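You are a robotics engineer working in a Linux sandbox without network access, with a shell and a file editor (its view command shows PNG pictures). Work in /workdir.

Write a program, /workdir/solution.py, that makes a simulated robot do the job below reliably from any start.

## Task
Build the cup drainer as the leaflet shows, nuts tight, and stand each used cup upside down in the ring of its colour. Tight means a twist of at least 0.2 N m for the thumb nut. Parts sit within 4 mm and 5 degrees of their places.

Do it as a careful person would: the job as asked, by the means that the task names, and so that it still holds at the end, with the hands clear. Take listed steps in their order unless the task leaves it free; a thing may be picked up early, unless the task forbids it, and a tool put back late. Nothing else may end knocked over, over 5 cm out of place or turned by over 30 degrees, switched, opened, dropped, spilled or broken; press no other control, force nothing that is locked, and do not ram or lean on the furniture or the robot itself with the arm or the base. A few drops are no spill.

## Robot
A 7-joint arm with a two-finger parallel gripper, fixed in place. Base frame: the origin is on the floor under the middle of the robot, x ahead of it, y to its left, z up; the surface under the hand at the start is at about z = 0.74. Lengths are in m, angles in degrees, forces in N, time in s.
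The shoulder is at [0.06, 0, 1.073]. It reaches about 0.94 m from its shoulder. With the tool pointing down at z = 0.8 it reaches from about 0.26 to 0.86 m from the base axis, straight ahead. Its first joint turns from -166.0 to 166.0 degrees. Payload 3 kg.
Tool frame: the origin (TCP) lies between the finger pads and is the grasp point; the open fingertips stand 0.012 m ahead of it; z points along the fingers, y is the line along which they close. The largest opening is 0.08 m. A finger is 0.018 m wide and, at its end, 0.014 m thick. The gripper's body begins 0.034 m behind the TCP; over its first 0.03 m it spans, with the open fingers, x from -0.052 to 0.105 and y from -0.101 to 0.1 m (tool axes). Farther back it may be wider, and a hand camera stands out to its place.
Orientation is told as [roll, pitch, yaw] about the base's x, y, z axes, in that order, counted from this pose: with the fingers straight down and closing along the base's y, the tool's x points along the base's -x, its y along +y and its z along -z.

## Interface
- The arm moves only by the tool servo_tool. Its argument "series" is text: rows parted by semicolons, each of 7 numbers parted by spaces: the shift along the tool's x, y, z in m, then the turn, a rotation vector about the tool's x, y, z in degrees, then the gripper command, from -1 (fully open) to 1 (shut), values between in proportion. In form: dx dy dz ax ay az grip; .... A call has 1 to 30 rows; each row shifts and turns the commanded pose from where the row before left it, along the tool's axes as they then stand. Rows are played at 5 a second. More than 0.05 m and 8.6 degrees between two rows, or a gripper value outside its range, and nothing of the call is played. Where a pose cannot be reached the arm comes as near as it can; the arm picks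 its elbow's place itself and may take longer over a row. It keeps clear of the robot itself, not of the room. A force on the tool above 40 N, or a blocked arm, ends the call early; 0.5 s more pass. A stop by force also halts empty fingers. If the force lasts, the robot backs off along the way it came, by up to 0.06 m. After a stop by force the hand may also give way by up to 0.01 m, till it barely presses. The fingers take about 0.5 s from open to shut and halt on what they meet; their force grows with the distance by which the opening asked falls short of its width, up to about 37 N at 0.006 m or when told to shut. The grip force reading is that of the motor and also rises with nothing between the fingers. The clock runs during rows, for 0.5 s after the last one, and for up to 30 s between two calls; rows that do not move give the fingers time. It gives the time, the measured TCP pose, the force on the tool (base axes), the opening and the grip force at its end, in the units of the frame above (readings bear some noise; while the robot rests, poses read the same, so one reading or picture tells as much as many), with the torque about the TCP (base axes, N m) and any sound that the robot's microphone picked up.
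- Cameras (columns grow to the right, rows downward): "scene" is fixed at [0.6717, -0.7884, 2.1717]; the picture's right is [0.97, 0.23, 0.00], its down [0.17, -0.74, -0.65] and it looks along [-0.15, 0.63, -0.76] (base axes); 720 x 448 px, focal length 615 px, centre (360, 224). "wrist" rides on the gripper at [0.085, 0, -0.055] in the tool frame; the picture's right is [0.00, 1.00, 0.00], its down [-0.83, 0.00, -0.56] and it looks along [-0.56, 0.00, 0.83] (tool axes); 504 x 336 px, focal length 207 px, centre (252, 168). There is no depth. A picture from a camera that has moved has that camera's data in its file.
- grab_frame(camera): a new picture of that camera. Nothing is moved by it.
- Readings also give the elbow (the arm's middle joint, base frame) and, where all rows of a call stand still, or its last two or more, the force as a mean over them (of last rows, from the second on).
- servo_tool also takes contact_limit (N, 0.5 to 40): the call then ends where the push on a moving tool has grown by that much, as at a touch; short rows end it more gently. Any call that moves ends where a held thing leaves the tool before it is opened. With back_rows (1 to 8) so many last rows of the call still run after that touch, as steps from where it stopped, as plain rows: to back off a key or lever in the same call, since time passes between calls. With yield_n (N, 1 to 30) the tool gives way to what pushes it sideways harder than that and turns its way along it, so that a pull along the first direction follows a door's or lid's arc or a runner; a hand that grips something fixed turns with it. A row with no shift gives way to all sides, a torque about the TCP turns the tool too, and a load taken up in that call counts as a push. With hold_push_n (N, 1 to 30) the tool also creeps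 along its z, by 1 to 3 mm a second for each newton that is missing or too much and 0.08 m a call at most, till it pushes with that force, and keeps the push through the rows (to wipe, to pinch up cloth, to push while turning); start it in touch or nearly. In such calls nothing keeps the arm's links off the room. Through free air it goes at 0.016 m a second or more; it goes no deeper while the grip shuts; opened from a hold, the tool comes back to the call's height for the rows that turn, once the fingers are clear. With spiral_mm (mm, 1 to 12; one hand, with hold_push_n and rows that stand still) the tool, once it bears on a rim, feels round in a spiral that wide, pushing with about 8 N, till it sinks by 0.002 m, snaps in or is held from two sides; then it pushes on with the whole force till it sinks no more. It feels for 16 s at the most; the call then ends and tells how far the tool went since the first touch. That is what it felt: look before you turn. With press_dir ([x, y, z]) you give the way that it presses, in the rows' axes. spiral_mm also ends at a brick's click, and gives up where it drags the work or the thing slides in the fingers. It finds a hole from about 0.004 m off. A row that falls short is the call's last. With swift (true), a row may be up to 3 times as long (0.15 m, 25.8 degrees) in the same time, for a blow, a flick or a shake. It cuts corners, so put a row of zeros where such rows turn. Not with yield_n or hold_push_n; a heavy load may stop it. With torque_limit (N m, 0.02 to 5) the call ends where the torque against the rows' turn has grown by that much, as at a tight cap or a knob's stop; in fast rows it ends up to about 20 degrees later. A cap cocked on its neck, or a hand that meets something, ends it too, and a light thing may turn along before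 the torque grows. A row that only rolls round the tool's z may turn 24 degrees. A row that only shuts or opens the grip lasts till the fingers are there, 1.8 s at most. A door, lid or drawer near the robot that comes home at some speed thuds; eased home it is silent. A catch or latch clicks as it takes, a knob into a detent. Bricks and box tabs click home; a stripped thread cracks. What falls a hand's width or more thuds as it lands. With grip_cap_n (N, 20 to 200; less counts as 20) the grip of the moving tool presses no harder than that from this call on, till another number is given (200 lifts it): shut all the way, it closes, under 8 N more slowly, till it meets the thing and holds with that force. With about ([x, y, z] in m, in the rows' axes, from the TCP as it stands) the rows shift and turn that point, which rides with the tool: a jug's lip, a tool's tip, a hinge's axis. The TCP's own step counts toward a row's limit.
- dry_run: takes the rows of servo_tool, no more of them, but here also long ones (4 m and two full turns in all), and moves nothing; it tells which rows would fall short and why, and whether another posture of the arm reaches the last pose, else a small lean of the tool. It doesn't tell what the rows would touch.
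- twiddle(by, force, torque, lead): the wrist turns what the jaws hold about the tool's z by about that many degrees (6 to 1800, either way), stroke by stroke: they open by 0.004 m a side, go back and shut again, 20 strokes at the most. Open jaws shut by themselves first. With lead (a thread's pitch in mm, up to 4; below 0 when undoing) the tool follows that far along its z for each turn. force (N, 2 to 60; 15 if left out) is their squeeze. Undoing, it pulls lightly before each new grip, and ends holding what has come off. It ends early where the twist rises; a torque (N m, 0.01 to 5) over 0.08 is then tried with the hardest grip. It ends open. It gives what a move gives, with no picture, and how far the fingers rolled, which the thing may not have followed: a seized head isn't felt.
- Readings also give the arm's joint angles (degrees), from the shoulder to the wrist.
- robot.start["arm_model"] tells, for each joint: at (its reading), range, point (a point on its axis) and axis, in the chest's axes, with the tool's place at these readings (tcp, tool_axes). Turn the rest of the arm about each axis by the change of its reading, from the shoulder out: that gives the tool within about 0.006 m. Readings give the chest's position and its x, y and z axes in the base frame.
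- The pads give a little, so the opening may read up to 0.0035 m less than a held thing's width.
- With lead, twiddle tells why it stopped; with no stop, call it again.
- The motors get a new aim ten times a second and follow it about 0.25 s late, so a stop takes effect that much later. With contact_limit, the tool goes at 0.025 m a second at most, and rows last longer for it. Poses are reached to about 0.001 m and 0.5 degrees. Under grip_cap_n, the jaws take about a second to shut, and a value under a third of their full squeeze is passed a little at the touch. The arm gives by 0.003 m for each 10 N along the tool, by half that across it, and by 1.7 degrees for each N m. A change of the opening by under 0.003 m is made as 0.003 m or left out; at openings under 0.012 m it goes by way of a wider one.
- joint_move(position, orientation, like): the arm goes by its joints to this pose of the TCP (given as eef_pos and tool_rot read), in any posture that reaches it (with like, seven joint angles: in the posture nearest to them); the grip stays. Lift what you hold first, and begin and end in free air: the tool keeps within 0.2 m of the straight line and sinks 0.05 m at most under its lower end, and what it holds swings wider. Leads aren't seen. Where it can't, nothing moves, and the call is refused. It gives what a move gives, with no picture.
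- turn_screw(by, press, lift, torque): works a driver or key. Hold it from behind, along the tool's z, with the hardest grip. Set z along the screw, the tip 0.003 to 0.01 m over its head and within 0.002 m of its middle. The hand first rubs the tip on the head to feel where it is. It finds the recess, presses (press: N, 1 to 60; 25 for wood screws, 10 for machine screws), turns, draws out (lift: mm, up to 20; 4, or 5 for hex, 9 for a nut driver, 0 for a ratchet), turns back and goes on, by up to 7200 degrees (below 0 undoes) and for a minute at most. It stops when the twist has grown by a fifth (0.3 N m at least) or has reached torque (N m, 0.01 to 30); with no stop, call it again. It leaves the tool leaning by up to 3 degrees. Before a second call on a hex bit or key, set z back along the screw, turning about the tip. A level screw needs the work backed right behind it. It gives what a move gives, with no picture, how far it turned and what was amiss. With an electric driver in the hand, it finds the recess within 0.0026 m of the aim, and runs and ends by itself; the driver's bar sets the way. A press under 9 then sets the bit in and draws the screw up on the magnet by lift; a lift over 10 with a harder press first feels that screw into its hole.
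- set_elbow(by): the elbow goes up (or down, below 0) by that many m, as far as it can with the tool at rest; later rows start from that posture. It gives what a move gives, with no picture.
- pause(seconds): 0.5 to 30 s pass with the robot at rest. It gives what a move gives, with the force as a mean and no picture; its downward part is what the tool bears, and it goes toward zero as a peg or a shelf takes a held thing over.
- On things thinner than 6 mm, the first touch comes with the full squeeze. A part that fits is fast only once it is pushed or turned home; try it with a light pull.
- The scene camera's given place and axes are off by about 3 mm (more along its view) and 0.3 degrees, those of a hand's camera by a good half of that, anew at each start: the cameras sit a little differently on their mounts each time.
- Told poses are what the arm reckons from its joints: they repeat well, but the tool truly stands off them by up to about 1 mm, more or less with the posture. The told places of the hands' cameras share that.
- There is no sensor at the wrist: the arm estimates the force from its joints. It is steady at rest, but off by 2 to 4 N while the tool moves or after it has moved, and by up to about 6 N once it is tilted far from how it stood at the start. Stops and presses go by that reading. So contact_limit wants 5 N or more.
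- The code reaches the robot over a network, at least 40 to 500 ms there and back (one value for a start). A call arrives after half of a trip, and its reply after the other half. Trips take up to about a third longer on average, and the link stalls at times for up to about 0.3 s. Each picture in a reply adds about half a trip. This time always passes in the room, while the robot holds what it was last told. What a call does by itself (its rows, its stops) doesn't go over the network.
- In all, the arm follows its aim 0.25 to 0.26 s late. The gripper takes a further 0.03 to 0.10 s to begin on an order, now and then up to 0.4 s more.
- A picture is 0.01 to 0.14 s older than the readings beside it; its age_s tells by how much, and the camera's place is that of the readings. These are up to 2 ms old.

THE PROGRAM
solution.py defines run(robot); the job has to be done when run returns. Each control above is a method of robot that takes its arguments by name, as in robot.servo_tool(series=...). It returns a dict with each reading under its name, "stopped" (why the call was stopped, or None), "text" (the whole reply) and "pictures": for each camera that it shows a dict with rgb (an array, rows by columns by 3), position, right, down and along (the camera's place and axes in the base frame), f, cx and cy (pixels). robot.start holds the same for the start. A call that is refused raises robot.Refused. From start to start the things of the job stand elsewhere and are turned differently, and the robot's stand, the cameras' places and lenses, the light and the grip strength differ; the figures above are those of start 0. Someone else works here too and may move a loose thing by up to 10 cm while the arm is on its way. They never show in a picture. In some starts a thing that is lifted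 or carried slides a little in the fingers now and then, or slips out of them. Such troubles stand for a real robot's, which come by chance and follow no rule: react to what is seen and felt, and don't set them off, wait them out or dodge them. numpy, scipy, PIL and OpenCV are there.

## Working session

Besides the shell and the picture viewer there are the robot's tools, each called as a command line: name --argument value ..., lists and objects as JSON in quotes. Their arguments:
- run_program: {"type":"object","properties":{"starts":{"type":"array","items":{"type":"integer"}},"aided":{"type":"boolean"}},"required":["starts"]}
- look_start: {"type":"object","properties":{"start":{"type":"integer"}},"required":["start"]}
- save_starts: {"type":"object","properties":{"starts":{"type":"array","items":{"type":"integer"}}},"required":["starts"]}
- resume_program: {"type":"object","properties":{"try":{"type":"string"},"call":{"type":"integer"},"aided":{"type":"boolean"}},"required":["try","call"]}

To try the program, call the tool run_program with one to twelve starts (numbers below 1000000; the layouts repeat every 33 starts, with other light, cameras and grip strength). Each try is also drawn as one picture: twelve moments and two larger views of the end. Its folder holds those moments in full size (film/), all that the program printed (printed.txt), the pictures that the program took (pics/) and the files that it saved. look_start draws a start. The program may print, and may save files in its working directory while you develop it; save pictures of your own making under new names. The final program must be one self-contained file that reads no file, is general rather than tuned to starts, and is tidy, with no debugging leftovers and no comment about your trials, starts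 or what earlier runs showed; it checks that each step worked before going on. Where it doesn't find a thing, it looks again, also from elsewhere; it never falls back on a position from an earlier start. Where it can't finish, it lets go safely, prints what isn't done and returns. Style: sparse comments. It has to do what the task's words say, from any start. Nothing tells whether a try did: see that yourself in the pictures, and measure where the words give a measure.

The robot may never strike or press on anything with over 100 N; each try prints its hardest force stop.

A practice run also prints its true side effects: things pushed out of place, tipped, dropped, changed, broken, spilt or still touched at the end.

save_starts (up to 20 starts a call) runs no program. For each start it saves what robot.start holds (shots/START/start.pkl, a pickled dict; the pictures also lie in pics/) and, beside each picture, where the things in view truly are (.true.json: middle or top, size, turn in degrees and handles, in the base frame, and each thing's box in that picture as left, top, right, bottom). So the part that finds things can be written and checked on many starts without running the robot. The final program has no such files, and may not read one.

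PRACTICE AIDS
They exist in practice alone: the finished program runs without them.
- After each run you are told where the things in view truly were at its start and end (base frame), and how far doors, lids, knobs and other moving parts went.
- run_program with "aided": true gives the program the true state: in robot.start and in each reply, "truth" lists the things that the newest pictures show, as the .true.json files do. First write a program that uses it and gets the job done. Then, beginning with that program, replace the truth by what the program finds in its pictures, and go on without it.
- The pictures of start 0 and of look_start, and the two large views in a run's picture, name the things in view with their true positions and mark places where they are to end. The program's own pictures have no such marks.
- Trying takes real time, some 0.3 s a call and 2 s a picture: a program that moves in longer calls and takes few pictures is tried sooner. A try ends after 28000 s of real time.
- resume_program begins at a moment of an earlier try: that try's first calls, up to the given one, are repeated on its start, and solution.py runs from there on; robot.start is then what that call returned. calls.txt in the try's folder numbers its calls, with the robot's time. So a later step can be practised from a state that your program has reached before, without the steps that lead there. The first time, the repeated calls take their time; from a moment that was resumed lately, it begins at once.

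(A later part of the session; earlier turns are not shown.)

run_program --starts '[108,109,110,111,112,113,114,115]'

```text
start 108: the program ran to its end; ended at 1168 s after 589 calls; force stops 0; side effects: none; picture: runs/055_start108/film.png
truly, at the start (base frame, m): catch beaker middle [0.598, 0.083, 0.775], turned -54.0 degrees; drain hopper middle [0.377, 0.295, 0.765], turned -34.0 degrees; spacer tube middle [0.594, 0.194, 0.777], turned -143.0 degrees; spacer tube middle [0.807, 0.253, 0.777], turned 24.0 degrees; used orange cup middle [0.299, 0.547, 0.78], turned 19.0 degrees; used teal cup middle [0.41, 0.61, 0.78], turned -138.0 degrees; used green cup middle [0.238, 0.463, 0.78], turned -130.0 degrees; thumb nut middle [0.641, 0.327, 0.747], turned 18.0 degrees; thumb nut middle [0.61, 0.424, 0.747], turned -129.0 degrees
truly, at the end (base frame, m): drain hopper middle [0.481, 0.395, 0.86], turned -45.0 degrees; spacer tube middle [0.38, 0.496, 0.797], turned -128.0 degrees; used orange cup middle [0.422, 0.453, 0.917], turned 159.0 degrees; used teal cup middle [0.481, 0.395, 0.917], turned -58.0 degrees; used green cup middle [0.539, 0.337, 0.917], turned -39.0 degrees; thumb nut middle [0.581, 0.296, 0.884], turned -31.0 degrees; thumb nut middle [0.38, 0.496, 0.884], turned 120.0 degrees; drainer leaflet middle [0.739, 0.564, 0.873], turned -59.0 degrees; peg board middle [0.682, 0.26, 0.753], turned -37.0 degrees
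truly, parts that move: red mailer left inner wall turns from 90 (shut) to 0 (open) degrees: 0 at the start, -0.1 to 0 on the way, -0.1 at the end; red mailer left wall top turns from 90 (shut) to 0 (open) degrees: 0 at the start, -0.2 to 0.5 on the way, 0.2 at the end; red mailer left front ear turns from 90 (shut) to 0 (open) degrees: -0 at the start, -0.1 to -0 on the way, -0 at the end; red mailer left outer wall turns from 90 (shut) to 0 (open) degrees: -0 at the start, -0.1 to 0.1 on the way, 0 at the end; red mailer left back ear turns from 90 (shut) to 0 (open) degrees: 0 at the start, 0 to 0 on the way, 0 at the end; red mailer front wall turns from 90 (shut) to 0 (open) degrees: 0 at the start, -0.1 to 0 on the way, -0.1 at the end; red mailer left lid wing turns from 90 (shut) to 0 (open) degrees: 0 at the start, 0 to 0 on the way, 0 at the end; red mailer back wall turns from 90 (shut) to 0 (open) degrees: -0 at the start, -0 to -0 on the way, -0 at the end
The drainer is built and the cups stand in their rings. x1

start 109: the program ran to its end; ended at 1240 s after 648 calls; force stops 0; side effects: none; picture: runs/055_start109/film.png
truly, at the start (base frame, m): catch beaker middle [0.369, 0.338, 0.775], turned -162.0 degrees; drain hopper middle [0.18, 0.514, 0.765], turned -52.0 degrees; spacer tube middle [0.333, 0.739, 0.777], turned -92.0 degrees; spacer tube middle [0.351, 0.261, 0.777], turned -45.0 degrees; used orange cup middle [0.094, 0.767, 0.78], turned -58.0 degrees; used teal cup middle [0.372, 0.669, 0.78], turned -93.0 degrees; used green cup middle [0.027, 0.696, 0.78], turned -45.0 degrees; thumb nut middle [0.258, 0.734, 0.747], turned 82.0 degrees; thumb nut middle [0.634, 0.567, 0.747], turned -25.0 degrees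; peg board middle [0.453, 0.474, 0.753], turned -45.0 degrees; red mailer left inner wall middle [0.454, 0.317, 0.741], turned to 0.0 degrees (shut 90.0, open 0.0); red mailer left wall top middle [0.477, 0.294, 0.741], turned to 0.0 degrees (shut 90.0, open 0.0)
truly, at the end (base frame, m): catch beaker middle [0.268, 0.608, 0.795], turned -47.0 degrees; drain hopper middle [0.268, 0.609, 0.86], turned -45.0 degrees; spacer tube middle [0.168, 0.708, 0.797], turned -47.0 degrees; spacer tube middle [0.369, 0.507, 0.797], turned 145.0 degrees; used orange cup middle [0.21, 0.667, 0.917], turned -66.0 degrees; used teal cup middle [0.269, 0.609, 0.917], turned 106.0 degrees; used green cup middle [0.326, 0.551, 0.917], turned -76.0 degrees; thumb nut middle [0.168, 0.709, 0.884], turned 38.0 degrees; thumb nut middle [0.369, 0.508, 0.884], turned 42.0 degrees; drainer leaflet middle [0.489, 0.791, 0.873], turned -42.0 degrees; peg board middle [0.453, 0.474, 0.753], turned -45.0 degrees
truly, parts that move: red mailer left inner wall turns from 90 (shut) to 0 (open) degrees: 0 at the start, 0 to 0 on the way, -0 at the end; red mailer left wall top turns from 90 (shut) to 0 (open) degrees: 0 at the start, 0 to 0 on the way, -0 at the end; red mailer left outer wall turns from 90 (shut) to 0 (open) degrees: -0 at the start, -0 to -0 on the way, 0 at the end; red mailer left back ear turns from 90 (shut) to 0 (open) degrees: 0 at the start, -0.1 to 0 on the way, -0.1 at the end; red mailer left front ear turns from 90 (shut) to 0 (open) degrees: -0 at the start, -0 to -0 on the way, -0 at the end; red mailer left lid wing turns from 90 (shut) to 0 (open) degrees: 0 at the start, -0.1 to 0 on the way, -0.1 at the end; red mailer back wall turns from 90 (shut) to 0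 (open) degrees: -0 at the start, -0 to -0 on the way, -0 at the end; red mailer front wall turns from 90 (shut) to 0 (open) degrees: 0 at the start, 0 to 0 on the way, 0 at the end
the held thing left the tool; the commanded pose is now the  x1 | the second spacer is not in the fingers x1 | the green cup lies differently x1 | The drainer is built and the cups stand in their rings. x1

start 110: the program ran to its end; ended at 1236 s after 663 calls; force stops 0; side effects: none; picture: runs/055_start110/film.png
truly, at the start (base frame, m): catch beaker middle [0.616, 0.086, 0.775], turned 17.0 degrees; drain hopper middle [0.421, 0.216, 0.765], turned 136.0 degrees; spacer tube middle [0.625, 0.409, 0.777], turned -66.0 degrees; spacer tube middle [0.757, 0.159, 0.777], turned 58.0 degrees; used orange cup middle [0.341, 0.452, 0.78], turned 135.0 degrees; used teal cup middle [0.571, 0.473, 0.78], turned -154.0 degrees; used green cup middle [0.258, 0.383, 0.78], turned -32.0 degrees; thumb nut middle [0.643, 0.005, 0.747], turned -49.0 degrees; thumb nut middle [0.715, 0.326, 0.747], turned 88.0 degrees
truly, at the end (base frame, m): catch beaker middle [0.552, 0.325, 0.795], turned -48.0 degrees; drain hopper middle [0.552, 0.325, 0.86], turned -45.0 degrees; spacer tube middle [0.451, 0.426, 0.797], turned -53.0 degrees; spacer tube middle [0.651, 0.225, 0.797], turned 54.0 degrees; used orange cup middle [0.493, 0.383, 0.917], turned 167.0 degrees; used teal cup middle [0.552, 0.324, 0.917], turned -104.0 degrees; used green cup middle [0.609, 0.267, 0.917], turned -160.0 degrees; thumb nut middle [0.652, 0.225, 0.884], turned -19.0 degrees; thumb nut middle [0.451, 0.426, 0.884], turned -10.0 degrees; drainer leaflet middle [0.757, 0.549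, 0.873], turned -40.0 degrees; peg board middle [0.753, 0.205, 0.753], turned -55.0 degrees
truly, parts that move: red mailer left inner wall turns from 90 (shut) to 0 (open) degrees: 0 at the start, 0 to 0.2 on the way, 0 at the end; red mailer left wall top turns from 90 (shut) to 0 (open) degrees: 0 at the start, -0.1 to 0 on the way, -0 at the end; red mailer left outer wall turns from 90 (shut) to 0 (open) degrees: -0 at the start, -0 to -0 on the way, 0 at the end; red mailer left back ear turns from 90 (shut) to 0 (open) degrees: 0 at the start, 0 to 0 on the way, 0 at the end; red mailer left front ear turns from 90 (shut) to 0 (open) degrees: -0 at the start, -0 to -0 on the way, -0 at the end; red mailer left lid wing turns from 90 (shut) to 0 (open) degrees: 0 at the start, 0 to 0 on the way, -0 at the end; red mailer back wall turns from 90 (shut) to 0 (open) degrees: -0 at the start, -0 to -0 on the way, -0 at the end; red mailer front wall turns from 90 (shut) to 0 (open) degrees: 0 at the start, 0 to 0.1 on the way, 0.1 at the end
not where it was: second nut x1 | the orange cup lies differently x1 | The drainer is built and the cups stand in their rings. x1

start 111: the program ran to its end; ended at 1247 s after 631 calls; force stops 0; side effects: none; picture: runs/055_start111/film.png
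truly, at the start (base frame, m): catch beaker middle [0.718, 0.28, 0.775], turned 57.0 degrees; drain hopper middle [0.339, 0.359, 0.765], turned 132.0 degrees; spacer tube middle [0.595, 0.393, 0.777], turned 22.0 degrees; spacer tube middle [0.432, 0.162, 0.777], turned -148.0 degrees; used orange cup middle [0.176, 0.546, 0.78], turned 33.0 degrees; used teal cup middle [0.353, 0.711, 0.78], turned 13.0 degrees; used green cup middle [0.414, 0.608, 0.78], turned 65.0 degrees; thumb nut middle [0.636, 0.252, 0.747], turned 63.0 degrees; thumb nut middle [0.566, 0.497, 0.747], turned 27.0 degrees
truly, at the end (base frame, m): catch beaker middle [0.41, 0.467, 0.795], turned 132.0 degrees; drain hopper middle [0.41, 0.467, 0.86], turned -45.0 degrees; spacer tube middle [0.31, 0.567, 0.797], turned -11.0 degrees; spacer tube middle [0.511, 0.366, 0.797], turned 139.0 degrees; used orange cup middle [0.353, 0.525, 0.917], turned 105.0 degrees; used teal cup middle [0.41, 0.467, 0.917], turned -168.0 degrees; used green cup middle [0.469, 0.409, 0.917], turned -49.0 degrees; thumb nut middle [0.31, 0.567, 0.884], turned 117.0 degrees; thumb nut middle [0.511, 0.366, 0.884], turned -171.0 degrees; drainer leaflet middle [0.682, 0.593, 0.873], turned -49.0 degrees; peg board middle [0.594, 0.332, 0.753], turned -45.0 degrees
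truly, parts that move: red mailer left inner wall turns from 90 (shut) to 0 (open) degrees: 0 at the start, 0 to 0 on the way, -0 at the end; red mailer left wall top turns from 90 (shut) to 0 (open) degrees: 0 at the start, 0 to 0 on the way, -0 at the end; red mailer left outer wall turns from 90 (shut) to 0 (open) degrees: -0 at the start, -0 to -0 on the way, -0 at the end; red mailer left back ear turns from 90 (shut) to 0 (open) degrees: 0 at the start, 0 to 0 on the way, -0 at the end; red mailer left front ear turns from 90 (shut) to 0 (open) degrees: -0 at the start, -0 to -0 on the way, -0 at the end; red mailer back wall turns from 90 (shut) to 0 (open) degrees: -0 at the start, -0 to -0 on the way, -0 at the end; red mailer left lid wing turns from 90 (shut) to 0 (open) degrees: 0 at the start, 0 to 0 on the way, 0 at the end; red mailer lid turns from 90 (shut) to 0 (open) degrees: -0 at the start, -0 to 0.1 on the way, 0.1 at the end
The drainer is built and the cups stand in their rings. x1

start 112: the program ran to its end; ended at 1453 s after 673 calls; force stops 0; side effects: none; picture: runs/055_start112/film.png
truly, at the start (base frame, m): catch beaker middle [0.771, 0.244, 0.775], turned 149.0 degrees; drain hopper middle [0.387, 0.274, 0.765], turned 121.0 degrees; spacer tube middle [0.64, 0.332, 0.777], turned 92.0 degrees; spacer tube middle [0.67, 0.172, 0.777], turned -122.0 degrees; used orange cup middle [0.327, 0.574, 0.78], turned 123.0 degrees; used teal cup middle [0.624, 0.43, 0.78], turned -83.0 degrees; used green cup middle [0.212, 0.48, 0.78], turned 13.0 degrees; thumb nut middle [0.536, 0.523, 0.747], turned 38.0 degrees; thumb nut middle [0.552, 0.151, 0.747], turned 25.0 degrees
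truly, at the end (base frame, m): catch beaker middle [0.481, 0.396, 0.795], turned 123.0 degrees; drain hopper middle [0.48, 0.396, 0.86], turned -45.0 degrees; spacer tube middle [0.38, 0.496, 0.797], turned 16.0 degrees; spacer tube middle [0.581, 0.296, 0.797], turned 15.0 degrees; used orange cup middle [0.422, 0.454, 0.917], turned -63.0 degrees; used teal cup middle [0.481, 0.396, 0.917], turned -12.0 degrees; used green cup middle [0.538, 0.338, 0.917], turned 90.0 degrees; thumb nut middle [0.38, 0.496, 0.884], turned -47.0 degrees; thumb nut middle [0.581, 0.296, 0.884], turned 78.0 degrees; peg board middle [0.665, 0.262, 0.753], turned -45.0 degrees; drainer leaflet middle [0.639, 0.656, 0.873], turned -43.0 degrees
truly, parts that move: red mailer left inner wall turns from 90 (shut) to 0 (open) degrees: 0 at the start, 0 to 0 on the way, -0 at the end; red mailer left wall top turns from 90 (shut) to 0 (open) degrees: 0 at the start, 0 to 0.5 on the way, 0.5 at the end; red mailer left outer wall turns from 90 (shut) to 0 (open) degrees: -0 at the start, -0.1 to -0 on the way, 0 at the end; red mailer left back ear turns from 90 (shut) to 0 (open) degrees: 0 at the start, 0 to 0 on the way, -0 at the end; red mailer left front ear turns from 90 (shut) to 0 (open) degrees: -0 at the start, -0 to -0 on the way, -0 at the end; red mailer left lid wing turns from 90 (shut) to 0 (open) degrees: 0 at the start, 0 to 0 on the way, -0 at the end; red mailer back wall turns from 90 (shut) to 0 (open) degrees: -0 at the start, -0 to -0 on the way, -0 at the end; red mailer lid turns from 90 (shut) to 0 (open) degrees: -0 at the start, -0 to -0 on the way, 0 at the end
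stopped in row 2: the held thing left the tool; the commande x1 | the second spacer is not in the fingers x1 | the teal cup is not in the fingers x1 | The drainer is built and the cups stand in their rings. x1

start 113: the program ran to its end; ended at 1496 s after 704 calls; force stops 0; side effects: none; picture: runs/055_start113/film.png
truly, at the start (base frame, m): catch beaker middle [0.359, 0.269, 0.775], turned -18.0 degrees; drain hopper middle [0.206, 0.468, 0.765], turned 127.0 degrees; spacer tube middle [0.431, 0.594, 0.777], turned 26.0 degrees; spacer tube middle [0.385, 0.452, 0.765], turned -126.0 degrees; used orange cup middle [0.075, 0.754, 0.78], turned 73.0 degrees; used teal cup middle [0.228, 0.791, 0.78], turned -125.0 degrees; used green cup middle [-0.007, 0.685, 0.78], turned 116.0 degrees; thumb nut middle [0.357, 0.679, 0.747], turned -131.0 degrees; thumb nut middle [0.282, 0.716, 0.747], turned -34.0 degrees; red mailer left front ear middle [0.446, 0.205, 0.741], turned to -0.0 degrees (shut 90.0, open 0.0); red mailer left wall top middle [0.477, 0.294, 0.741], turned to 0.0 degrees (shut 90.0, open 0.0); red mailer left inner wall middle [0.454, 0.317, 0.741], turned to 0.0 degrees (shut 90.0, open 0.0); red mailer left outer wall middle [0.5, 0.271, 0.741], turned to -0.0 degrees (shut 90.0, open 0.0); red mailer front wall middle [0.523, 0.127, 0.741], turned to 0.0 degrees (shut 90.0, open 0.0); red mailer middle [0.583, 0.187, 0.741], turned -45.0 degrees; red mailer left back ear middle [0.566, 0.325, 0.741], turned to 0.0 degrees (shut 90.0, open 0.0)
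truly, at the end (base frame, m): catch beaker middle [0.268, 0.608, 0.795], turned -33.0 degrees; drain hopper middle [0.269, 0.609, 0.86], turned -45.0 degrees; spacer tube middle [0.369, 0.508, 0.797], turned -1.0 degrees; spacer tube middle [0.168, 0.709, 0.797], turned 18.0 degrees; used orange cup middle [0.21, 0.668, 0.917], turned 153.0 degrees; used teal cup middle [0.268, 0.609, 0.917], turned -8.0 degrees; used green cup middle [0.326, 0.551, 0.917], turned 96.0 degrees; thumb nut middle [0.168, 0.709, 0.884], turned 172.0 degrees; thumb nut middle [0.369, 0.508, 0.884], turned 65.0 degrees; drainer leaflet middle [0.502, 0.742, 0.873], turned -43.0 degrees; peg board middle [0.456, 0.47, 0.753], turned -33.0 degrees
truly, parts that move: red mailer left front ear turns from 90 (shut) to 0 (open) degrees: -0 at the start, -0 to -0 on the way, 0 at the end; red mailer left wall top turns from 90 (shut) to 0 (open) degrees: 0 at the start, 0 to 0 on the way, -0 at the end; red mailer left inner wall turns from 90 (shut) to 0 (open) degrees: 0 at the start, 0 to 0 on the way, -0 at the end; red mailer left outer wall turns from 90 (shut) to 0 (open) degrees: -0 at the start, -0 to -0 on the way, 0 at the end; red mailer front wall turns from 90 (shut) to 0 (open) degrees: 0 at the start, 0 to 0 on the way, 0 at the end; red mailer left back ear turns from 90 (shut) to 0 (open) degrees: 0 at the start, 0 to 0.1 on the way, 0.1 at the end; red mailer back wall turns from 90 (shut) to 0 (open) degrees: -0 at the start, -0 to -0 on the way, -0 at the end; red mailer left lid wing turns from 90 (shut) to 0 (open) degrees: 0 at the start, 0 to 0.1 on the way, 0.1 at the end
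stopped in row 2: the held thing left the tool; the commande x1 | the first spacer is not in the fingers x1 | The drainer is built and the cups stand in their rings. x1

start 114: the program ran to its end; ended at 1146 s after 574 calls; force stops 0; side effects: none; picture: runs/055_start114/film.png
truly, at the start (base frame, m): catch beaker middle [0.433, 0.275, 0.775], turned 60.0 degrees; drain hopper middle [0.269, 0.419, 0.765], turned -49.0 degrees; spacer tube middle [0.455, 0.402, 0.777], turned -101.0 degrees; spacer tube middle [0.563, 0.42, 0.787], turned -48.0 degrees; used orange cup middle [0.181, 0.75, 0.78], turned 168.0 degrees; used teal cup middle [0.365, 0.679, 0.78], turned -153.0 degrees; used green cup middle [0.048, 0.612, 0.78], turned -109.0 degrees; thumb nut middle [0.459, 0.596, 0.747], turned -72.0 degrees; thumb nut middle [0.595, 0.377, 0.754], turned -131.0 degrees; red mailer left inner wall middle [0.525, 0.246, 0.741], turned to 0.0 degrees (shut 90.0, open 0.0); red mailer left wall top middle [0.547, 0.223, 0.741], turned to 0.0 degrees (shut 90.0, open 0.0); red mailer left outer wall middle [0.571, 0.2, 0.741], turned to -0.0 degrees (shut 90.0, open 0.0); red mailer left front ear middle [0.517, 0.134, 0.741], turned to -0.0 degrees (shut 90.0, open 0.0); red mailer left back ear middle [0.636, 0.254, 0.741], turned to 0.0 degrees (shut 90.0, open 0.0); peg board middle [0.566, 0.405, 0.753], turned -39.0 degrees; red mailer middle [0.654, 0.117, 0.741], turned -45.0 degrees
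truly, at the end (base frame, m): drain hopper middle [0.339, 0.537, 0.86], turned -45.0 degrees; spacer tube middle [0.239, 0.638, 0.797], turned 4.0 degrees; used orange cup middle [0.281, 0.596, 0.917], turned 4.0 degrees; used teal cup middle [0.34, 0.538, 0.917], turned -179.0 degrees; used green cup middle [0.397, 0.479, 0.917], turned 15.0 degrees; thumb nut middle [0.239, 0.638, 0.884], turned -135.0 degrees; thumb nut middle [0.44, 0.437, 0.884], turned -37.0 degrees; drainer leaflet middle [0.559, 0.764, 0.873], turned -55.0 degrees; peg board middle [0.566, 0.405, 0.753], turned -39.0 degrees
truly, parts that move: red mailer left inner wall turns from 90 (shut) to 0 (open) degrees: 0 at the start, 0 to 0 on the way, -0 at the end; red mailer left wall top turns from 90 (shut) to 0 (open) degrees: 0 at the start, 0 to 0 on the way, -0 at the end; red mailer left outer wall turns from 90 (shut) to 0 (open) degrees: -0 at the start, -0 to -0 on the way, 0 at the end; red mailer left front ear turns from 90 (shut) to 0 (open) degrees: -0 at the start, -0 to -0 on the way, -0 at the end; red mailer left back ear turns from 90 (shut) to 0 (open) degrees: 0 at the start, 0 to 0 on the way, -0 at the end; red mailer left lid wing turns from 90 (shut) to 0 (open) degrees: 0 at the start, -0.1 to 0 on the way, -0 at the end; red mailer back wall turns from 90 (shut) to 0 (open) degrees: -0 at the start, -0 to -0 on the way, -0 at the end; red mailer front wall turns from 90 (shut) to 0 (open) degrees: 0 at the start, 0 to 0 on the way, 0 at the end
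The drainer is built and the cups stand in their rings. x1

start 115: the program ran to its end; ended at 1338 s after 671 calls; force stops 0; side effects: none; picture: runs/055_start115/film.png
truly, at the start (base frame, m): catch beaker middle [0.541, -0.179, 0.775], turned -170.0 degrees; drain hopper middle [0.549, 0.104, 0.765], turned -91.0 degrees; spacer tube middle [0.665, -0.141, 0.787], turned 17.0 degrees; spacer tube middle [0.605, -0.109, 0.777], turned -156.0 degrees; used orange cup middle [0.815, 0.182, 0.78], turned -138.0 degrees; used teal cup middle [0.758, 0.3, 0.78], turned 73.0 degrees; used green cup middle [0.541, 0.35, 0.78], turned -49.0 degrees; thumb nut middle [0.616, -0.161, 0.747], turned -167.0 degrees; thumb nut middle [0.705, -0.099, 0.75], turned -179.0 degrees
truly, at the end (base frame, m): catch beaker middle [0.72, 0.09, 0.795], turned -70.0 degrees; drain hopper middle [0.72, 0.09, 0.86], turned -90.0 degrees; spacer tube middle [0.72, -0.053, 0.797], turned -12.0 degrees; spacer tube middle [0.72, 0.232, 0.797], turned -104.0 degrees; used orange cup middle [0.72, 0.172, 0.917], turned -112.0 degrees; used teal cup middle [0.72, 0.09, 0.917], turned -12.0 degrees; used green cup middle [0.72, 0.008, 0.917], turned -111.0 degrees; thumb nut middle [0.72, 0.232, 0.884], turned -127.0 degrees; thumb nut middle [0.72, -0.052, 0.884], turned 163.0 degrees; drainer leaflet middle [1.009, 0.036, 0.873], turned -83.0 degrees; peg board middle [0.754, -0.135, 0.753], turned -90.0 degrees
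truly, parts that move: red mailer left inner wall turns from 90 (shut) to 0 (open) degrees: 0 at the start, 0 to 0 on the way, -0 at the end; red mailer left wall top turns from 90 (shut) to 0 (open) degrees: 0 at the start, 0 to 0 on the way, 0 at the end; red mailer left outer wall turns from 90 (shut) to 0 (open) degrees: -0 at the start, -0 to -0 on the way, -0 at the end; red mailer left back ear turns from 90 (shut) to 0 (open) degrees: 0 at the start, 0 to 0.1 on the way, -0 at the end; red mailer left front ear turns from 90 (shut) to 0 (open) degrees: -0 at the start, -0 to -0 on the way, 0 at the end; red mailer front wall turns from 90 (shut) to 0 (open) degrees: 0 at the start, 0 to 0 on the way, 0 at the end; red mailer left lid wing turns from 90 (shut) to 0 (open) degrees: 0 at the start, 0 to 0 on the way, -0 at the end; red mailer back wall turns from 90 (shut) to 0 (open) degrees: -0 at the start, -0 to -0 on the way, 0 at the end
the fingers met something on the way to the orange cup x1 | the orange cup lies differently x1 | the second nut lies differently x1 | The drainer is built and the cups stand in their rings. x1
```

run_program --starts '[116,117,118,119,120,121,122,123]'

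```text
start 116: the program ran to its end; ended at 1346 s after 771 calls; force stops 0; side effects: none; picture: runs/056_start116/film.png
truly, at the start (base frame, m): catch beaker middle [0.631, 0.291, 0.775], turned 174.0 degrees; drain hopper middle [0.379, 0.43, 0.765], turned -91.0 degrees; spacer tube middle [0.454, 0.334, 0.777], turned -39.0 degrees; spacer tube middle [0.426, 0.197, 0.777], turned 138.0 degrees; used orange cup middle [0.614, 0.56, 0.78], turned -31.0 degrees; used teal cup middle [0.547, 0.724, 0.78], turned 41.0 degrees; used green cup middle [0.363, 0.669, 0.78], turned 41.0 degrees; thumb nut middle [0.336, 0.232, 0.747], turned -143.0 degrees; thumb nut middle [0.534, 0.142, 0.747], turned 67.0 degrees
truly, at the end (base frame, m): catch beaker middle [0.52, 0.441, 0.795], turned -175.0 degrees; drain hopper middle [0.521, 0.441, 0.86], turned -90.0 degrees; spacer tube middle [0.52, 0.299, 0.797], turned 19.0 degrees; used orange cup middle [0.52, 0.522, 0.917], turned 152.0 degrees; used teal cup middle [0.521, 0.441, 0.917], turned -138.0 degrees; used green cup middle [0.521, 0.359, 0.917], turned -132.0 degrees; thumb nut middle [0.52, 0.298, 0.884], turned -121.0 degrees; drainer leaflet middle [0.803, 0.352, 0.873], turned -88.0 degrees; peg board middle [0.555, 0.215, 0.753], turned -90.0 degrees
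truly, parts that move: red mailer left inner wall turns from 90 (shut) to 0 (open) degrees: 0 at the start, 0 to 0 on the way, -0 at the end; red mailer left wall top turns from 90 (shut) to 0 (open) degrees: 0 at the start, 0 to 0 on the way, -0 at the end; red mailer left outer wall turns from 90 (shut) to 0 (open) degrees: -0 at the start, -0 to -0 on the way, 0 at the end; red mailer left back ear turns from 90 (shut) to 0 (open) degrees: 0 at the start, 0 to 0 on the way, 0 at the end; red mailer left front ear turns from 90 (shut) to 0 (open) degrees: -0 at the start, -0 to -0 on the way, 0 at the end; red mailer back wall turns from 90 (shut) to 0 (open) degrees: -0 at the start, -0 to -0 on the way, 0 at the end; red mailer left lid wing turns from 90 (shut) to 0 (open) degrees: 0 at the start, -0.1 to 0 on the way, 0 at the end; red mailer lid turns from 90 (shut) to 0 (open) degrees: -0 at the start, -0 to 0.1 on the way, -0 at the end
stopped in row 2: the held thing left the tool; the commande x1 | the first spacer is not in the fingers x1 | the held thing left the tool; the commanded pose is now the  x1 | the green cup is not in the fingers x1 | The drainer is built and the cups stand in their rings. x1

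start 117: the program ran to its end; ended at 1126 s after 621 calls; force stops 0; side effects: none; picture: runs/056_start117/film.png
truly, at the start (base frame, m): catch beaker middle [0.258, -0.489, 0.775], turned -172.0 degrees; drain hopper middle [0.497, -0.285, 0.765], turned -138.0 degrees; spacer tube middle [0.581, -0.53, 0.777], turned -52.0 degrees; spacer tube middle [0.456, -0.651, 0.777], turned 95.0 degrees; used orange cup middle [0.815, -0.258, 0.78], turned -54.0 degrees; used teal cup middle [0.695, -0.473, 0.78], turned 6.0 degrees; used green cup middle [0.672, -0.145, 0.78], turned -45.0 degrees; thumb nut middle [0.396, -0.601, 0.747], turned -120.0 degrees; thumb nut middle [0.325, -0.41, 0.747], turned 141.0 degrees
truly, at the end (base frame, m): catch beaker middle [0.608, -0.41, 0.795], turned 172.0 degrees; drain hopper middle [0.608, -0.409, 0.86], turned -135.0 degrees; spacer tube middle [0.708, -0.31, 0.797], turned -97.0 degrees; spacer tube middle [0.508, -0.51, 0.797], turned 100.0 degrees; used orange cup middle [0.667, -0.352, 0.917], turned 72.0 degrees; used teal cup middle [0.608, -0.41, 0.917], turned -59.0 degrees; used green cup middle [0.551, -0.468, 0.917], turned 113.0 degrees; thumb nut middle [0.709, -0.31, 0.884], turned -136.0 degrees; thumb nut middle [0.508, -0.511, 0.884], turned 132.0 degrees; peg board middle [0.474, -0.594, 0.753], turned -135.0 degrees; drainer leaflet middle [0.851, -0.589, 0.873], turned -129.0 degrees
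truly, parts that move: red mailer left inner wall turns from 90 (shut) to 0 (open) degrees: 0 at the start, 0 to 0.1 on the way, 0.1 at the end; red mailer left wall top turns from 90 (shut) to 0 (open) degrees: 0 at the start, 0 to 0 on the way, -0 at the end; red mailer left outer wall turns from 90 (shut) to 0 (open) degrees: -0 at the start, -0 to -0 on the way, 0 at the end; red mailer left back ear turns from 90 (shut) to 0 (open) degrees: 0 at the start, 0 to 0 on the way, -0 at the end; red mailer left front ear turns from 90 (shut) to 0 (open) degrees: -0 at the start, -0 to -0 on the way, -0 at the end; red mailer left lid wing turns from 90 (shut) to 0 (open) degrees: 0 at the start, 0 to 0 on the way, -0 at the end; red mailer back wall turns from 90 (shut) to 0 (open) degrees: -0 at the start, -0 to -0 on the way, -0 at the end; red mailer front wall turns from 90 (shut) to 0 (open) degrees: 0 at the start, 0 to 0 on the way, 0 at the end
not where it was: beaker x1 | The drainer is built and the cups stand in their rings. x1

start 118: the program ran to its end; ended at 1198 s after 651 calls; force stops 0; side effects: none; picture: runs/056_start118/film.png
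truly, at the start (base frame, m): catch beaker middle [0.825, 0.426, 0.775], turned 141.0 degrees; drain hopper middle [0.385, 0.425, 0.765], turned 135.0 degrees; spacer tube middle [0.513, 0.231, 0.777], turned -59.0 degrees; spacer tube middle [0.581, 0.31, 0.777], turned 19.0 degrees; used orange cup middle [0.322, 0.697, 0.78], turned -133.0 degrees; used teal cup middle [0.455, 0.722, 0.78], turned -55.0 degrees; used green cup middle [0.189, 0.558, 0.78], turned 146.0 degrees; thumb nut middle [0.619, 0.555, 0.747], turned 172.0 degrees; thumb nut middle [0.65, 0.499, 0.747], turned -15.0 degrees; red mailer left inner wall middle [0.666, 0.246, 0.741], turned to 0.0 degrees (shut 90.0, open 0.0); red mailer left front ear middle [0.658, 0.134, 0.741], turned to -0.0 degrees (shut 90.0, open 0.0); red mailer left wall top middle [0.689, 0.223, 0.741], turned to 0.0 degrees (shut 90.0, open 0.0)
truly, at the end (base frame, m): catch beaker middle [0.482, 0.537, 0.795], turned -94.0 degrees; drain hopper middle [0.481, 0.538, 0.86], turned -45.0 degrees; spacer tube middle [0.581, 0.437, 0.797], turned -52.0 degrees; used orange cup middle [0.425, 0.595, 0.917], turned 166.0 degrees; used teal cup middle [0.48, 0.539, 0.917], turned 31.0 degrees; used green cup middle [0.538, 0.48, 0.917], turned 148.0 degrees; thumb nut middle [0.581, 0.437, 0.884], turned 12.0 degrees; peg board middle [0.665, 0.403, 0.753], turned -45.0 degrees; drainer leaflet middle [0.732, 0.725, 0.873], turned -33.0 degrees
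truly, parts that move: red mailer left inner wall turns from 90 (shut) to 0 (open) degrees: 0 at the start, 0 to 0 on the way, 0 at the end; red mailer left front ear turns from 90 (shut) to 0 (open) degrees: -0 at the start, -0 to -0 on the way, -0 at the end; red mailer left wall top turns from 90 (shut) to 0 (open) degrees: 0 at the start, 0 to 0 on the way, -0 at the end; red mailer left outer wall turns from 90 (shut) to 0 (open) degrees: -0 at the start, -0 to -0 on the way, 0 at the end; red mailer left back ear turns from 90 (shut) to 0 (open) degrees: 0 at the start, 0 to 0 on the way, -0 at the end; red mailer left lid wing turns from 90 (shut) to 0 (open) degrees: 0 at the start, 0 to 0 on the way, -0 at the end; red mailer back wall turns from 90 (shut) to 0 (open) degrees: -0 at the start, -0 to -0 on the way, -0 at the end; red mailer lid turns from 90 (shut) to 0 (open) degrees: -0 at the start, -0 to -0 on the way, 0 at the end
The drainer is built and the cups stand in their rings. x1

start 119: the program ran to its end; ended at 1107 s after 618 calls; force stops 0; side effects: none; picture: runs/056_start119/film.png
truly, at the start (base frame, m): catch beaker middle [0.563, 0.283, 0.775], turned 134.0 degrees; drain hopper middle [0.389, 0.439, 0.765], turned -45.0 degrees; spacer tube middle [0.692, 0.349, 0.777], turned -92.0 degrees; spacer tube middle [0.659, 0.536, 0.777], turned -135.0 degrees; used orange cup middle [0.217, 0.585, 0.78], turned 84.0 degrees; used teal cup middle [0.389, 0.788, 0.78], turned -109.0 degrees; used green cup middle [0.472, 0.72, 0.78], turned 127.0 degrees; thumb nut middle [0.677, 0.483, 0.757], turned -137.0 degrees; thumb nut middle [0.536, 0.645, 0.747], turned -19.0 degrees; red mailer left front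 ear middle [0.658, 0.134, 0.741], turned to -0.0 degrees (shut 90.0, open 0.0); red mailer left inner wall middle [0.666, 0.246, 0.741], turned to 0.0 degrees (shut 90.0, open 0.0); red mailer left wall top middle [0.689, 0.223, 0.741], turned to 0.0 degrees (shut 90.0, open 0.0); red mailer left outer wall middle [0.712, 0.2, 0.741], turned to -0.0 degrees (shut 90.0, open 0.0)
truly, at the end (base frame, m): catch beaker middle [0.481, 0.538, 0.795], turned 109.0 degrees; drain hopper middle [0.481, 0.538, 0.86], turned -45.0 degrees; spacer tube middle [0.381, 0.638, 0.797], turned -28.0 degrees; spacer tube middle [0.581, 0.437, 0.797], turned -120.0 degrees; used orange cup middle [0.423, 0.597, 0.917], turned -104.0 degrees; used teal cup middle [0.481, 0.538, 0.917], turned -39.0 degrees; used green cup middle [0.539, 0.48, 0.917], turned 158.0 degrees; thumb nut middle [0.581, 0.437, 0.884], turned 178.0 degrees; thumb nut middle [0.38, 0.638, 0.884], turned -89.0 degrees; peg board middle [0.669, 0.435, 0.753], turned -40.0 degrees; drainer leaflet middle [0.661, 0.78, 0.873], turned -38.0 degrees
truly, parts that move: red mailer left front ear turns from 90 (shut) to 0 (open) degrees: -0 at the start, -0 to -0 on the way, 0 at the end; red mailer left inner wall turns from 90 (shut) to 0 (open) degrees: 0 at the start, 0 to 0 on the way, 0 at the end; red mailer left wall top turns from 90 (shut) to 0 (open) degrees: 0 at the start, 0 to 0 on the way, -0 at the end; red mailer left outer wall turns from 90 (shut) to 0 (open) degrees: -0 at the start, -0 to -0 on the way, 0 at the end; red mailer left back ear turns from 90 (shut) to 0 (open) degrees: 0 at the start, 0 to 0 on the way, 0 at the end; red mailer left lid wing turns from 90 (shut) to 0 (open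) degrees: 0 at the start, 0 to 0 on the way, -0 at the end; red mailer front wall turns from 90 (shut) to 0 (open) degrees: 0 at the start, 0 to 0 on the way, 0 at the end; red mailer back wall turns from 90 (shut) to 0 (open) degrees: -0 at the start, -0 to -0 on the way, 0 at the end
The drainer is built and the cups stand in their rings. x1

start 120: the program ran to its end; ended at 1418 s after 774 calls; force stops 0; side effects: none; picture: runs/056_start120/film.png
truly, at the start (base frame, m): catch beaker middle [0.488, 0.484, 0.775], turned -73.0 degrees; drain hopper middle [0.234, 0.504, 0.765], turned -4.0 degrees; spacer tube middle [0.433, 0.413, 0.777], turned 153.0 degrees; spacer tube middle [0.392, 0.771, 0.777], turned -4.0 degrees; used orange cup middle [0.009, 0.479, 0.78], turned -20.0 degrees; used teal cup middle [0.09, 0.709, 0.78], turned 54.0 degrees; used green cup middle [0.214, 0.717, 0.78], turned 72.0 degrees; thumb nut middle [0.383, 0.723, 0.747], turned 90.0 degrees; thumb nut middle [0.322, 0.751, 0.747], turned 69.0 degrees
truly, at the end (base frame, m): catch beaker middle [0.261, 0.621, 0.795], turned -103.0 degrees; drain hopper middle [0.26, 0.621, 0.86], turned 0.0 degrees; spacer tube middle [0.119, 0.62, 0.797], turned 123.0 degrees; spacer tube middle [0.402, 0.62, 0.797], turned 95.0 degrees; used orange cup middle [0.179, 0.622, 0.917], turned -101.0 degrees; used teal cup middle [0.26, 0.621, 0.917], turned 135.0 degrees; used green cup middle [0.342, 0.621, 0.917], turned 73.0 degrees; thumb nut middle [0.402, 0.62, 0.884], turned -95.0 degrees; thumb nut middle [0.118, 0.62, 0.884], turned -21.0 degrees; peg board middle [0.485, 0.655, 0.753], turned 0.0 degrees; drainer leaflet middle [0.236, 0.936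, 0.873], turned 8.0 degrees
truly, parts that move: red mailer left inner wall turns from 90 (shut) to 0 (open) degrees: 0 at the start, 0 to 0 on the way, -0 at the end; red mailer left wall top turns from 90 (shut) to 0 (open) degrees: 0 at the start, 0 to 0 on the way, -0 at the end; red mailer left outer wall turns from 90 (shut) to 0 (open) degrees: -0 at the start, -0 to -0 on the way, 0 at the end; red mailer left back ear turns from 90 (shut) to 0 (open) degrees: 0 at the start, 0 to 0 on the way, 0 at the end; red mailer left front ear turns from 90 (shut) to 0 (open) degrees: -0 at the start, -0 to 0.1 on the way, 0.1 at the end; red mailer left lid wing turns from 90 (shut) to 0 (open) degrees: 0 at the start, 0 to 0 on the way, 0 at the end; red mailer back wall turns from 90 (shut) to 0 (open) degrees: -0 at the start, -0 to -0 on the way, -0 at the end; red mailer front wall turns from 90 (shut) to 0 (open) degrees: 0 at the start, -0.1 to 0 on the way, 0 at the end
the held thing left the tool; the commanded pose is now the  x1 | the second nut is not in the fingers x1 | the second nut lies differently x1 | there is no way to put the orange cup down x2 | The drainer is built and the cups stand in their rings. x1

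start 121: the program ran to its end; ended at 1378 s after 734 calls; force stops 0; side effects: none; picture: runs/056_start121/film.png
truly, at the start (base frame, m): catch beaker middle [0.566, -0.237, 0.775], turned -107.0 degrees; drain hopper middle [0.556, 0.022, 0.765], turned -91.0 degrees; spacer tube middle [0.678, -0.312, 0.752], turned 3.0 degrees; spacer tube middle [0.861, 0.043, 0.777], turned 138.0 degrees; used orange cup middle [0.77, 0.193, 0.78], turned 45.0 degrees; used teal cup middle [0.828, -0.132, 0.78], turned 44.0 degrees; used green cup middle [0.61, 0.264, 0.78], turned -62.0 degrees; thumb nut middle [0.875, -0.217, 0.747], turned -153.0 degrees; thumb nut middle [0.794, 0.071, 0.747], turned -176.0 degrees
truly, at the end (base frame, m): catch beaker middle [0.721, -0.01, 0.795], turned -107.0 degrees; drain hopper middle [0.72, -0.01, 0.86], turned -90.0 degrees; spacer tube middle [0.72, -0.152, 0.797], turned 125.0 degrees; spacer tube middle [0.72, 0.132, 0.797], turned 157.0 degrees; used orange cup middle [0.721, 0.071, 0.917], turned -32.0 degrees; used teal cup middle [0.72, -0.01, 0.917], turned 128.0 degrees; used green cup middle [0.719, -0.092, 0.917], turned -10.0 degrees; thumb nut middle [0.72, -0.152, 0.884], turned -97.0 degrees; thumb nut middle [0.72, 0.132, 0.884], turned 18.0 degrees; peg board middle [0.725, -0.236, 0.753], turned -89.0 degrees; drainer leaflet middle [1.013, 0.063, 0.873], turned -88.0 degrees
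truly, parts that move: red mailer left inner wall turns from 90 (shut) to 0 (open) degrees: -0 at the start, -0 to 0.1 on the way, 0 at the end; red mailer left wall top turns from 90 (shut) to 0 (open) degrees: -0 at the start, -0.1 to -0 on the way, -0.1 at the end; red mailer left outer wall turns from 90 (shut) to 0 (open) degrees: 0 at the start, -0.1 to 0.1 on the way, 0 at the end; red mailer left back ear turns from 90 (shut) to 0 (open) degrees: 0 at the start, 0 to 0 on the way, 0 at the end; red mailer left front ear turns from 90 (shut) to 0 (open) degrees: -0 at the start, -0 to -0 on the way, -0 at the end; red mailer left lid wing turns from 90 (shut) to 0 (open) degrees: -0 at the start, -0 to -0 on the way, 0 at the end; red mailer front wall turns from 90 (shut) to 0 (open) degrees: -0 at the start, -0 to -0 on the way, 0 at the end; red mailer lid turns from 90 (shut) to 0 (open) degrees: -0 at the start, -0 to 0.1 on the way, 0.1 at the end
not where it was: teal cup x1 | The drainer is built and the cups stand in their rings. x1

start 122: the program ran to its end; ended at 1130 s after 615 calls; force stops 0; side effects: none; picture: runs/056_start122/film.png
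truly, at the start (base frame, m): catch beaker middle [0.522, 0.528, 0.775], turned 104.0 degrees; drain hopper middle [0.23, 0.447, 0.765], turned 127.0 degrees; spacer tube middle [0.354, 0.654, 0.777], turned 68.0 degrees; spacer tube middle [0.643, 0.501, 0.777], turned -109.0 degrees; used orange cup middle [0.142, 0.713, 0.78], turned 176.0 degrees; used teal cup middle [0.297, 0.74, 0.78], turned 130.0 degrees; used green cup middle [0.063, 0.594, 0.78], turned -42.0 degrees; thumb nut middle [0.397, 0.336, 0.747], turned 145.0 degrees; thumb nut middle [0.425, 0.624, 0.747], turned 29.0 degrees
truly, at the end (base frame, m): catch beaker middle [0.34, 0.538, 0.795], turned 68.0 degrees; drain hopper middle [0.34, 0.537, 0.86], turned -45.0 degrees; spacer tube middle [0.44, 0.436, 0.797], turned -13.0 degrees; spacer tube middle [0.239, 0.638, 0.797], turned -34.0 degrees; used orange cup middle [0.281, 0.595, 0.917], turned 44.0 degrees; used teal cup middle [0.34, 0.538, 0.917], turned 28.0 degrees; used green cup middle [0.398, 0.478, 0.917], turned 111.0 degrees; thumb nut middle [0.44, 0.437, 0.884], turned -163.0 degrees; thumb nut middle [0.239, 0.638, 0.884], turned -82.0 degrees; drainer leaflet middle [0.529, 0.786, 0.873], turned -37.0 degrees
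truly, parts that move: red mailer left inner wall turns from 90 (shut) to 0 (open) degrees: 0 at the start, 0 to 0 on the way, -0 at the end; red mailer left wall top turns from 90 (shut) to 0 (open) degrees: 0 at the start, 0 to 0 on the way, -0 at the end; red mailer left outer wall turns from 90 (shut) to 0 (open) degrees: -0 at the start, -0 to -0 on the way, -0 at the end; red mailer left back ear turns from 90 (shut) to 0 (open) degrees: 0 at the start, 0 to 0 on the way, -0 at the end; red mailer left front ear turns from 90 (shut) to 0 (open) degrees: -0 at the start, -0 to -0 on the way, -0 at the end; red mailer left lid wing turns from 90 (shut) to 0 (open) degrees: 0 at the start, 0 to 0 on the way, -0 at the end; red mailer back wall turns from 90 (shut) to 0 (open) degrees: -0 at the start, -0 to -0 on the way, -0 at the end; red mailer tuck flap turns from 90 (shut) to 0 (open) degrees: -0 at the start, -0 to -0 on the way, -0 at the end
The drainer is built and the cups stand in their rings. x1

start 123: the program ran to its end; ended at 2618 s after 1431 calls; force stops 0; side effects: none; picture: runs/056_start123/film.png
truly, at the start (base frame, m): catch beaker middle [0.538, -0.202, 0.775], turned -167.0 degrees; drain hopper middle [0.575, 0.027, 0.765], turned -89.0 degrees; spacer tube middle [0.839, -0.141, 0.777], turned -120.0 degrees; spacer tube middle [0.814, -0.014, 0.777], turned 176.0 degrees; used orange cup middle [0.705, 0.28, 0.78], turned -97.0 degrees; used teal cup middle [0.821, 0.236, 0.78], turned 136.0 degrees; used green cup middle [0.576, 0.265, 0.78], turned -78.0 degrees; thumb nut middle [0.849, 0.055, 0.747], turned 70.0 degrees; thumb nut middle [0.772, -0.243, 0.747], turned -147.0 degrees; red mailer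 left front ear middle [0.56, -0.37, 0.741], turned to -0.0 degrees (shut 90.0, open 0.0); red mailer front wall middle [0.559, -0.48, 0.741], turned to 0.0 degrees (shut 90.0, open 0.0)
truly, at the end (base frame, m): catch beaker middle [0.72, 0.04, 0.795], turned -137.0 degrees; drain hopper middle [0.72, 0.04, 0.86], turned -90.0 degrees; spacer tube middle [0.72, -0.102, 0.797], turned 118.0 degrees; spacer tube middle [0.72, 0.182, 0.797], turned 153.0 degrees; used orange cup middle [0.72, 0.121, 0.917], turned 28.0 degrees; used teal cup middle [0.721, 0.04, 0.917], turned -98.0 degrees; used green cup middle [0.72, -0.042, 0.917], turned -4.0 degrees; thumb nut middle [0.72, 0.182, 0.884], turned 124.0 degrees; thumb nut middle [0.72, -0.102, 0.884], turned -170.0 degrees; drainer leaflet middle [1.005, 0.008, 0.873], turned -91.0 degrees; peg board middle [0.752, -0.182, 0.753], turned -90.0 degrees
truly, parts that move: red mailer left front ear turns from 90 (shut) to 0 (open) degrees: -0 at the start, -0.1 to -0 on the way, -0 at the end; red mailer front wall turns from 90 (shut) to 0 (open) degrees: 0 at the start, -0.1 to 0.1 on the way, 0 at the end; red mailer left inner wall turns from 90 (shut) to 0 (open) degrees: 0 at the start, -0.1 to 0.3 on the way, 0 at the end; red mailer left wall top turns from 90 (shut) to 0 (open) degrees: 0 at the start, -0.2 to 0.7 on the way, -0 at the end; red mailer left outer wall turns from 90 (shut) to 0 (open) degrees: -0 at the start, -0 to 0.1 on the way, 0 at the end; red mailer left back ear turns from 90 (shut) to 0 (open) degrees: 0 at the start, 0 to 0 on the way, 0 at the end; red mailer left lid wing turns from 90 (shut) to 0 (open) degrees: 0 at the start, 0 to 0 on the way, 0 at the end; red mailer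 back wall turns from 90 (shut) to 0 (open) degrees: -0 at the start, -0 to -0 on the way, -0 at the end
 is now the  x1 | the first spacer is not in the fingers x1 | not where it was: second spacer x1 | stopped in row 2: the held thing left the tool; the commande x1 | the second spacer is not in the fingers x1 | not where it was: first nut x1 | not where it was: green cup x1 | not where it was: second nut x1 | not where it was: teal cup x1 | The drainer is built and the cups stand in their rings. x1
```

```bash
cd /workdir; for s in 116 118; do grep -a "tightened" runs/056_start$s/log.txt | cut -c1-100; grep -a "inspected" runs/056_start$s/log.txt | tail -1 | cut -c1-300; done; grep -aE "FETCH|>>|SEARCH| put |tighten |inspect$|end " runs/056_start123/log.txt | cut -c1-90 | sed 's/ cpu[0-9]*//; s/ v[0-9]*//' | awk '{printf "%s ; ", $0} END {print ""}' | cut -c1-9000
```

```text
 tightened [0.5203 0.5823 0.8864] -
 tightened [0.5201 0.2986 0.8865] -
 inspected bea 0.00/0.0 a0.00-; sec 0.00/0.0 a0.00-; fir 0.00/0.0 a0.00-; hop 0.74/0.9 a0.73-; fir 0.95/1.0 a0.89-; sec 0.71/1.0 a0.90-; gre 0.75/0.9 a0.67-; ora 0.59/0.9 a0.64-; tea 0.67/1.0 a0.73-;
 tightened [0.5806 0.4376 0.8865] -
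 tightened [0.3801 0.6379 0.8864] -
 inspected bea 0.00/0.0 a0.00-; fir 0.00/0.0 a0.00-; sec 0.00/0.0 a0.00-; hop 0.72/0.9 a0.68-; sec 0.89/1.0 a0.89-; fir 0.95/1.0 a0.89-; gre 0.69/0.9 a0.65-; ora 0.61/0.8 a0.59-; tea 0.71/1.0 a0.69-;
[c17 t22] FETCH beaker  ; [c31 t70] put base [0.    0.    0.035] tilt0 ; [c44 t86] inspect ; [c52 t97] FETCH first spacer  ; [c65 t120] put base [-0.142  0.     0.085] tilt0 ; >> Retrying: the held thing left the tool; the commanded pose is now the measured one ; [c70 t126] SEARCH first spacer ; >> Retrying: the first spacer is not in the fingers ; [c81 t140] FETCH first spacer  ; [c94 t164] put base [ 0.3  -0.02 -0.01] tilt90 ; [c107 t194] FETCH first spacer  ; [c122 t231] put base [ 0.3   -0.02   0.017] tilt0 ; [c136 t266] SEARCH first spacer ; [c148 t283] FETCH second spacer BLOCKER ; [c161 t321] put base [ 0.3   -0.04   0.017] tilt180 ; [c174 t350] SEARCH second spacer ; [c185 t363] FETCH second spacer BLOCKER ; [c199 t403] put base [ 0.36 -0.14 -0.01] tilt90 ; [c210 t427] SEARCH second spacer ; [c221 t441] FETCH second spacer BLOCKER ; [c235 t482] put base [ 0.42 -0.02 -0.01] tilt90 ; [c247 t509] FETCH first nut BLOCKER ; [c262 t544] put base [ 0.3   -0.04  -0.011] tilt0 ; [c278 t576] FETCH first nut BLOCKER ; [c293 t616] put base [ 0.36  -0.16  -0.011] tilt0 ; [c304 t640] FETCH first nut BLOCKER ; [c317 t674] put base [ 0.5   -0.12  -0.011] tilt0 ; [c328 t696] FETCH hopper BLOCKER ; [c341 t718] put base [ 0.3   -0.12   0.022] tilt0 ; [c353 t734] FETCH hopper BLOCKER ; [c358 t746] SEARCH second spacer ; >> Retrying: not where it was: second spacer ; [c369 t761] FETCH hopper BLOCKER ; [c383 t785] put base [ 0.16  -0.12   0.022] tilt0 ; [c398 t808] FETCH hopper BLOCKER ; [c413 t835] put base [ 0.56  -0.02   0.022] tilt0 ; [c427 t856] FETCH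 teal cup BLOCKER ; [c443 t887] put base [ 0.3  -0.04  0.02] tilt0 ; [c457 t908] SEARCH teal cup ; [c469 t923] FETCH teal cup BLOCKER ; [c483 t948] put base [ 0.16 -0.12  0.02] tilt0 ; [c495 t964] FETCH second spacer  ; [c510 t995] put base [ 0.3   -0.04   0.017] tilt0 ; [c523 t1018] SEARCH second spacer ; [c534 t1034] FETCH second spacer  ; >> Retrying: stopped in row 2: the held thing left the tool; the commanded pose is now the ; [c549 t1058] SEARCH second spacer ; >> Retrying: the second spacer is not in the fingers ; [c560 t1072] FETCH second spacer  ; [c574 t1094] put base [0.142 0.    0.085] tilt0 ; [c586 t1110] inspect ; [c594 t1121] FETCH teal cup BLOCKER ; [c608 t1145] put base [ 0.42 -0.04  0.02] tilt0 ; [c620 t1161] FETCH orange cup BLOCKER ; [c635 t1185] put base [ 0.3  -0.04  0.02] tilt0 ; [c648 t1203] SEARCH orange cup ; [c659 t1217] FETCH orange cup BLOCKER ; [c673 t1239] put base [ 0.34 -0.14  0.02] tilt0 ; [c684 t1252] SEARCH orange cup ; [c695 t1266] FETCH orange cup BLOCKER ; [c704 t1283] SEARCH first nut ; >> Retrying: not where it was: first nut ; [c715 t1298] FETCH orange cup BLOCKER ; [c729 t1321] put base [ 0.16 -0.12  0.02] tilt0 ; [c740 t1335] FETCH green cup BLOCKER ; [c749 t1353] SEARCH green cup ; >> Retrying: not where it was: green cup ; [c760 t1367] FETCH green cup BLOCKER ; [c775 t1392] put base [ 0.3  -0.04  0.02] tilt0 ; [c788 t1410] SEARCH green cup ; [c799 t1425] FETCH green cup BLOCKER ; [c814 t1450] put base [0.36 0.04 0.02] tilt0 ; [c826 t1465] FETCH green cup BLOCKER ; [c840 t1486] put base [ 0.38 -0.14  0.02] tilt0 ; [c853 t1502] FETCH first spacer  ; [c859 t1521] SEARCH second nut ; >> Retrying: not where it was: second nut ; [c872 t1540] FETCH first spacer  ; [c884 t1571] SEARCH teal cup ; >> Retrying: not where it was: teal cup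 ; [c899 t1594] FETCH first spacer  ; [c914 t1629] put base [ 0.06  -0.12   0.017] tilt0 ; [c928 t1660] FETCH first spacer  ; [c942 t1679] put base [-0.142  0.     0.085] tilt0 ; [c956 t1699] inspect ; [c966 t1714] FETCH hopper  ; [c980 t1734] put base [0.    0.    0.117] tilt0 ; [c995 t1756] inspect ; [c1002 t1765] FETCH first nut  ; [c1015 t1784] put hopper [-0.142  0.     0.016] tilt0 ; [c1029 t1802] tighten first nut ; [c1059 t1980] FETCH second nut  ; [c1073 t1997] put hopper [0.142 0.    0.016] tilt0 ; [c1086 t2013] tighten second nut ; [c1116 t2189] inspect ; [c1125 t2202] FETCH green cup  ; [c1140 t2224] put base [ 0.36  -0.14   0.008] tilt80 ; [c1154 t2242] FETCH green cup  ; [c1170 t2264] put base [ 0.36 -0.14  0.02] tilt180 ; [c1184 t2284] SEARCH green cup ; [c1196 t2300] FETCH green cup  ; [c1210 t2318] put hopper [0.082 0.    0.04 ] tilt180 ; [c1225 t2335] FETCH teal cup  ; [c1240 t2358] put base [ 0.46  -0.08   0.008] tilt80 ; [c1254 t2378] SEARCH teal cup ; [c1265 t2392] FETCH teal cup  ; [c1281 t2417] put base [0.36 0.02 0.02] tilt180 ; [c1295 t2438] FETCH teal cup  ; [c1309 t2455] put hopper [0.   0.   0.04] tilt180 ; [c1324 t2473] FETCH orange cup  ; [c1340 t2494] put base [ 0.3   -0.12   0.008] tilt80 ; [c1354 t2513] SEARCH orange cup ; [c1365 t2528] FETCH orange cup  ; [c1380 t2549] put base [0.34 0.02 0.02] tilt180 ; [c1394 t2569] FETCH orange cup  ; [c1408 t2586] put hopper [-0.082  0.     0.04 ] tilt180 ; [c1423 t2606] inspect ; >> The drainer is built and the cups stand in their rings. ; end 2617.5 626.087116928 ; 
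```

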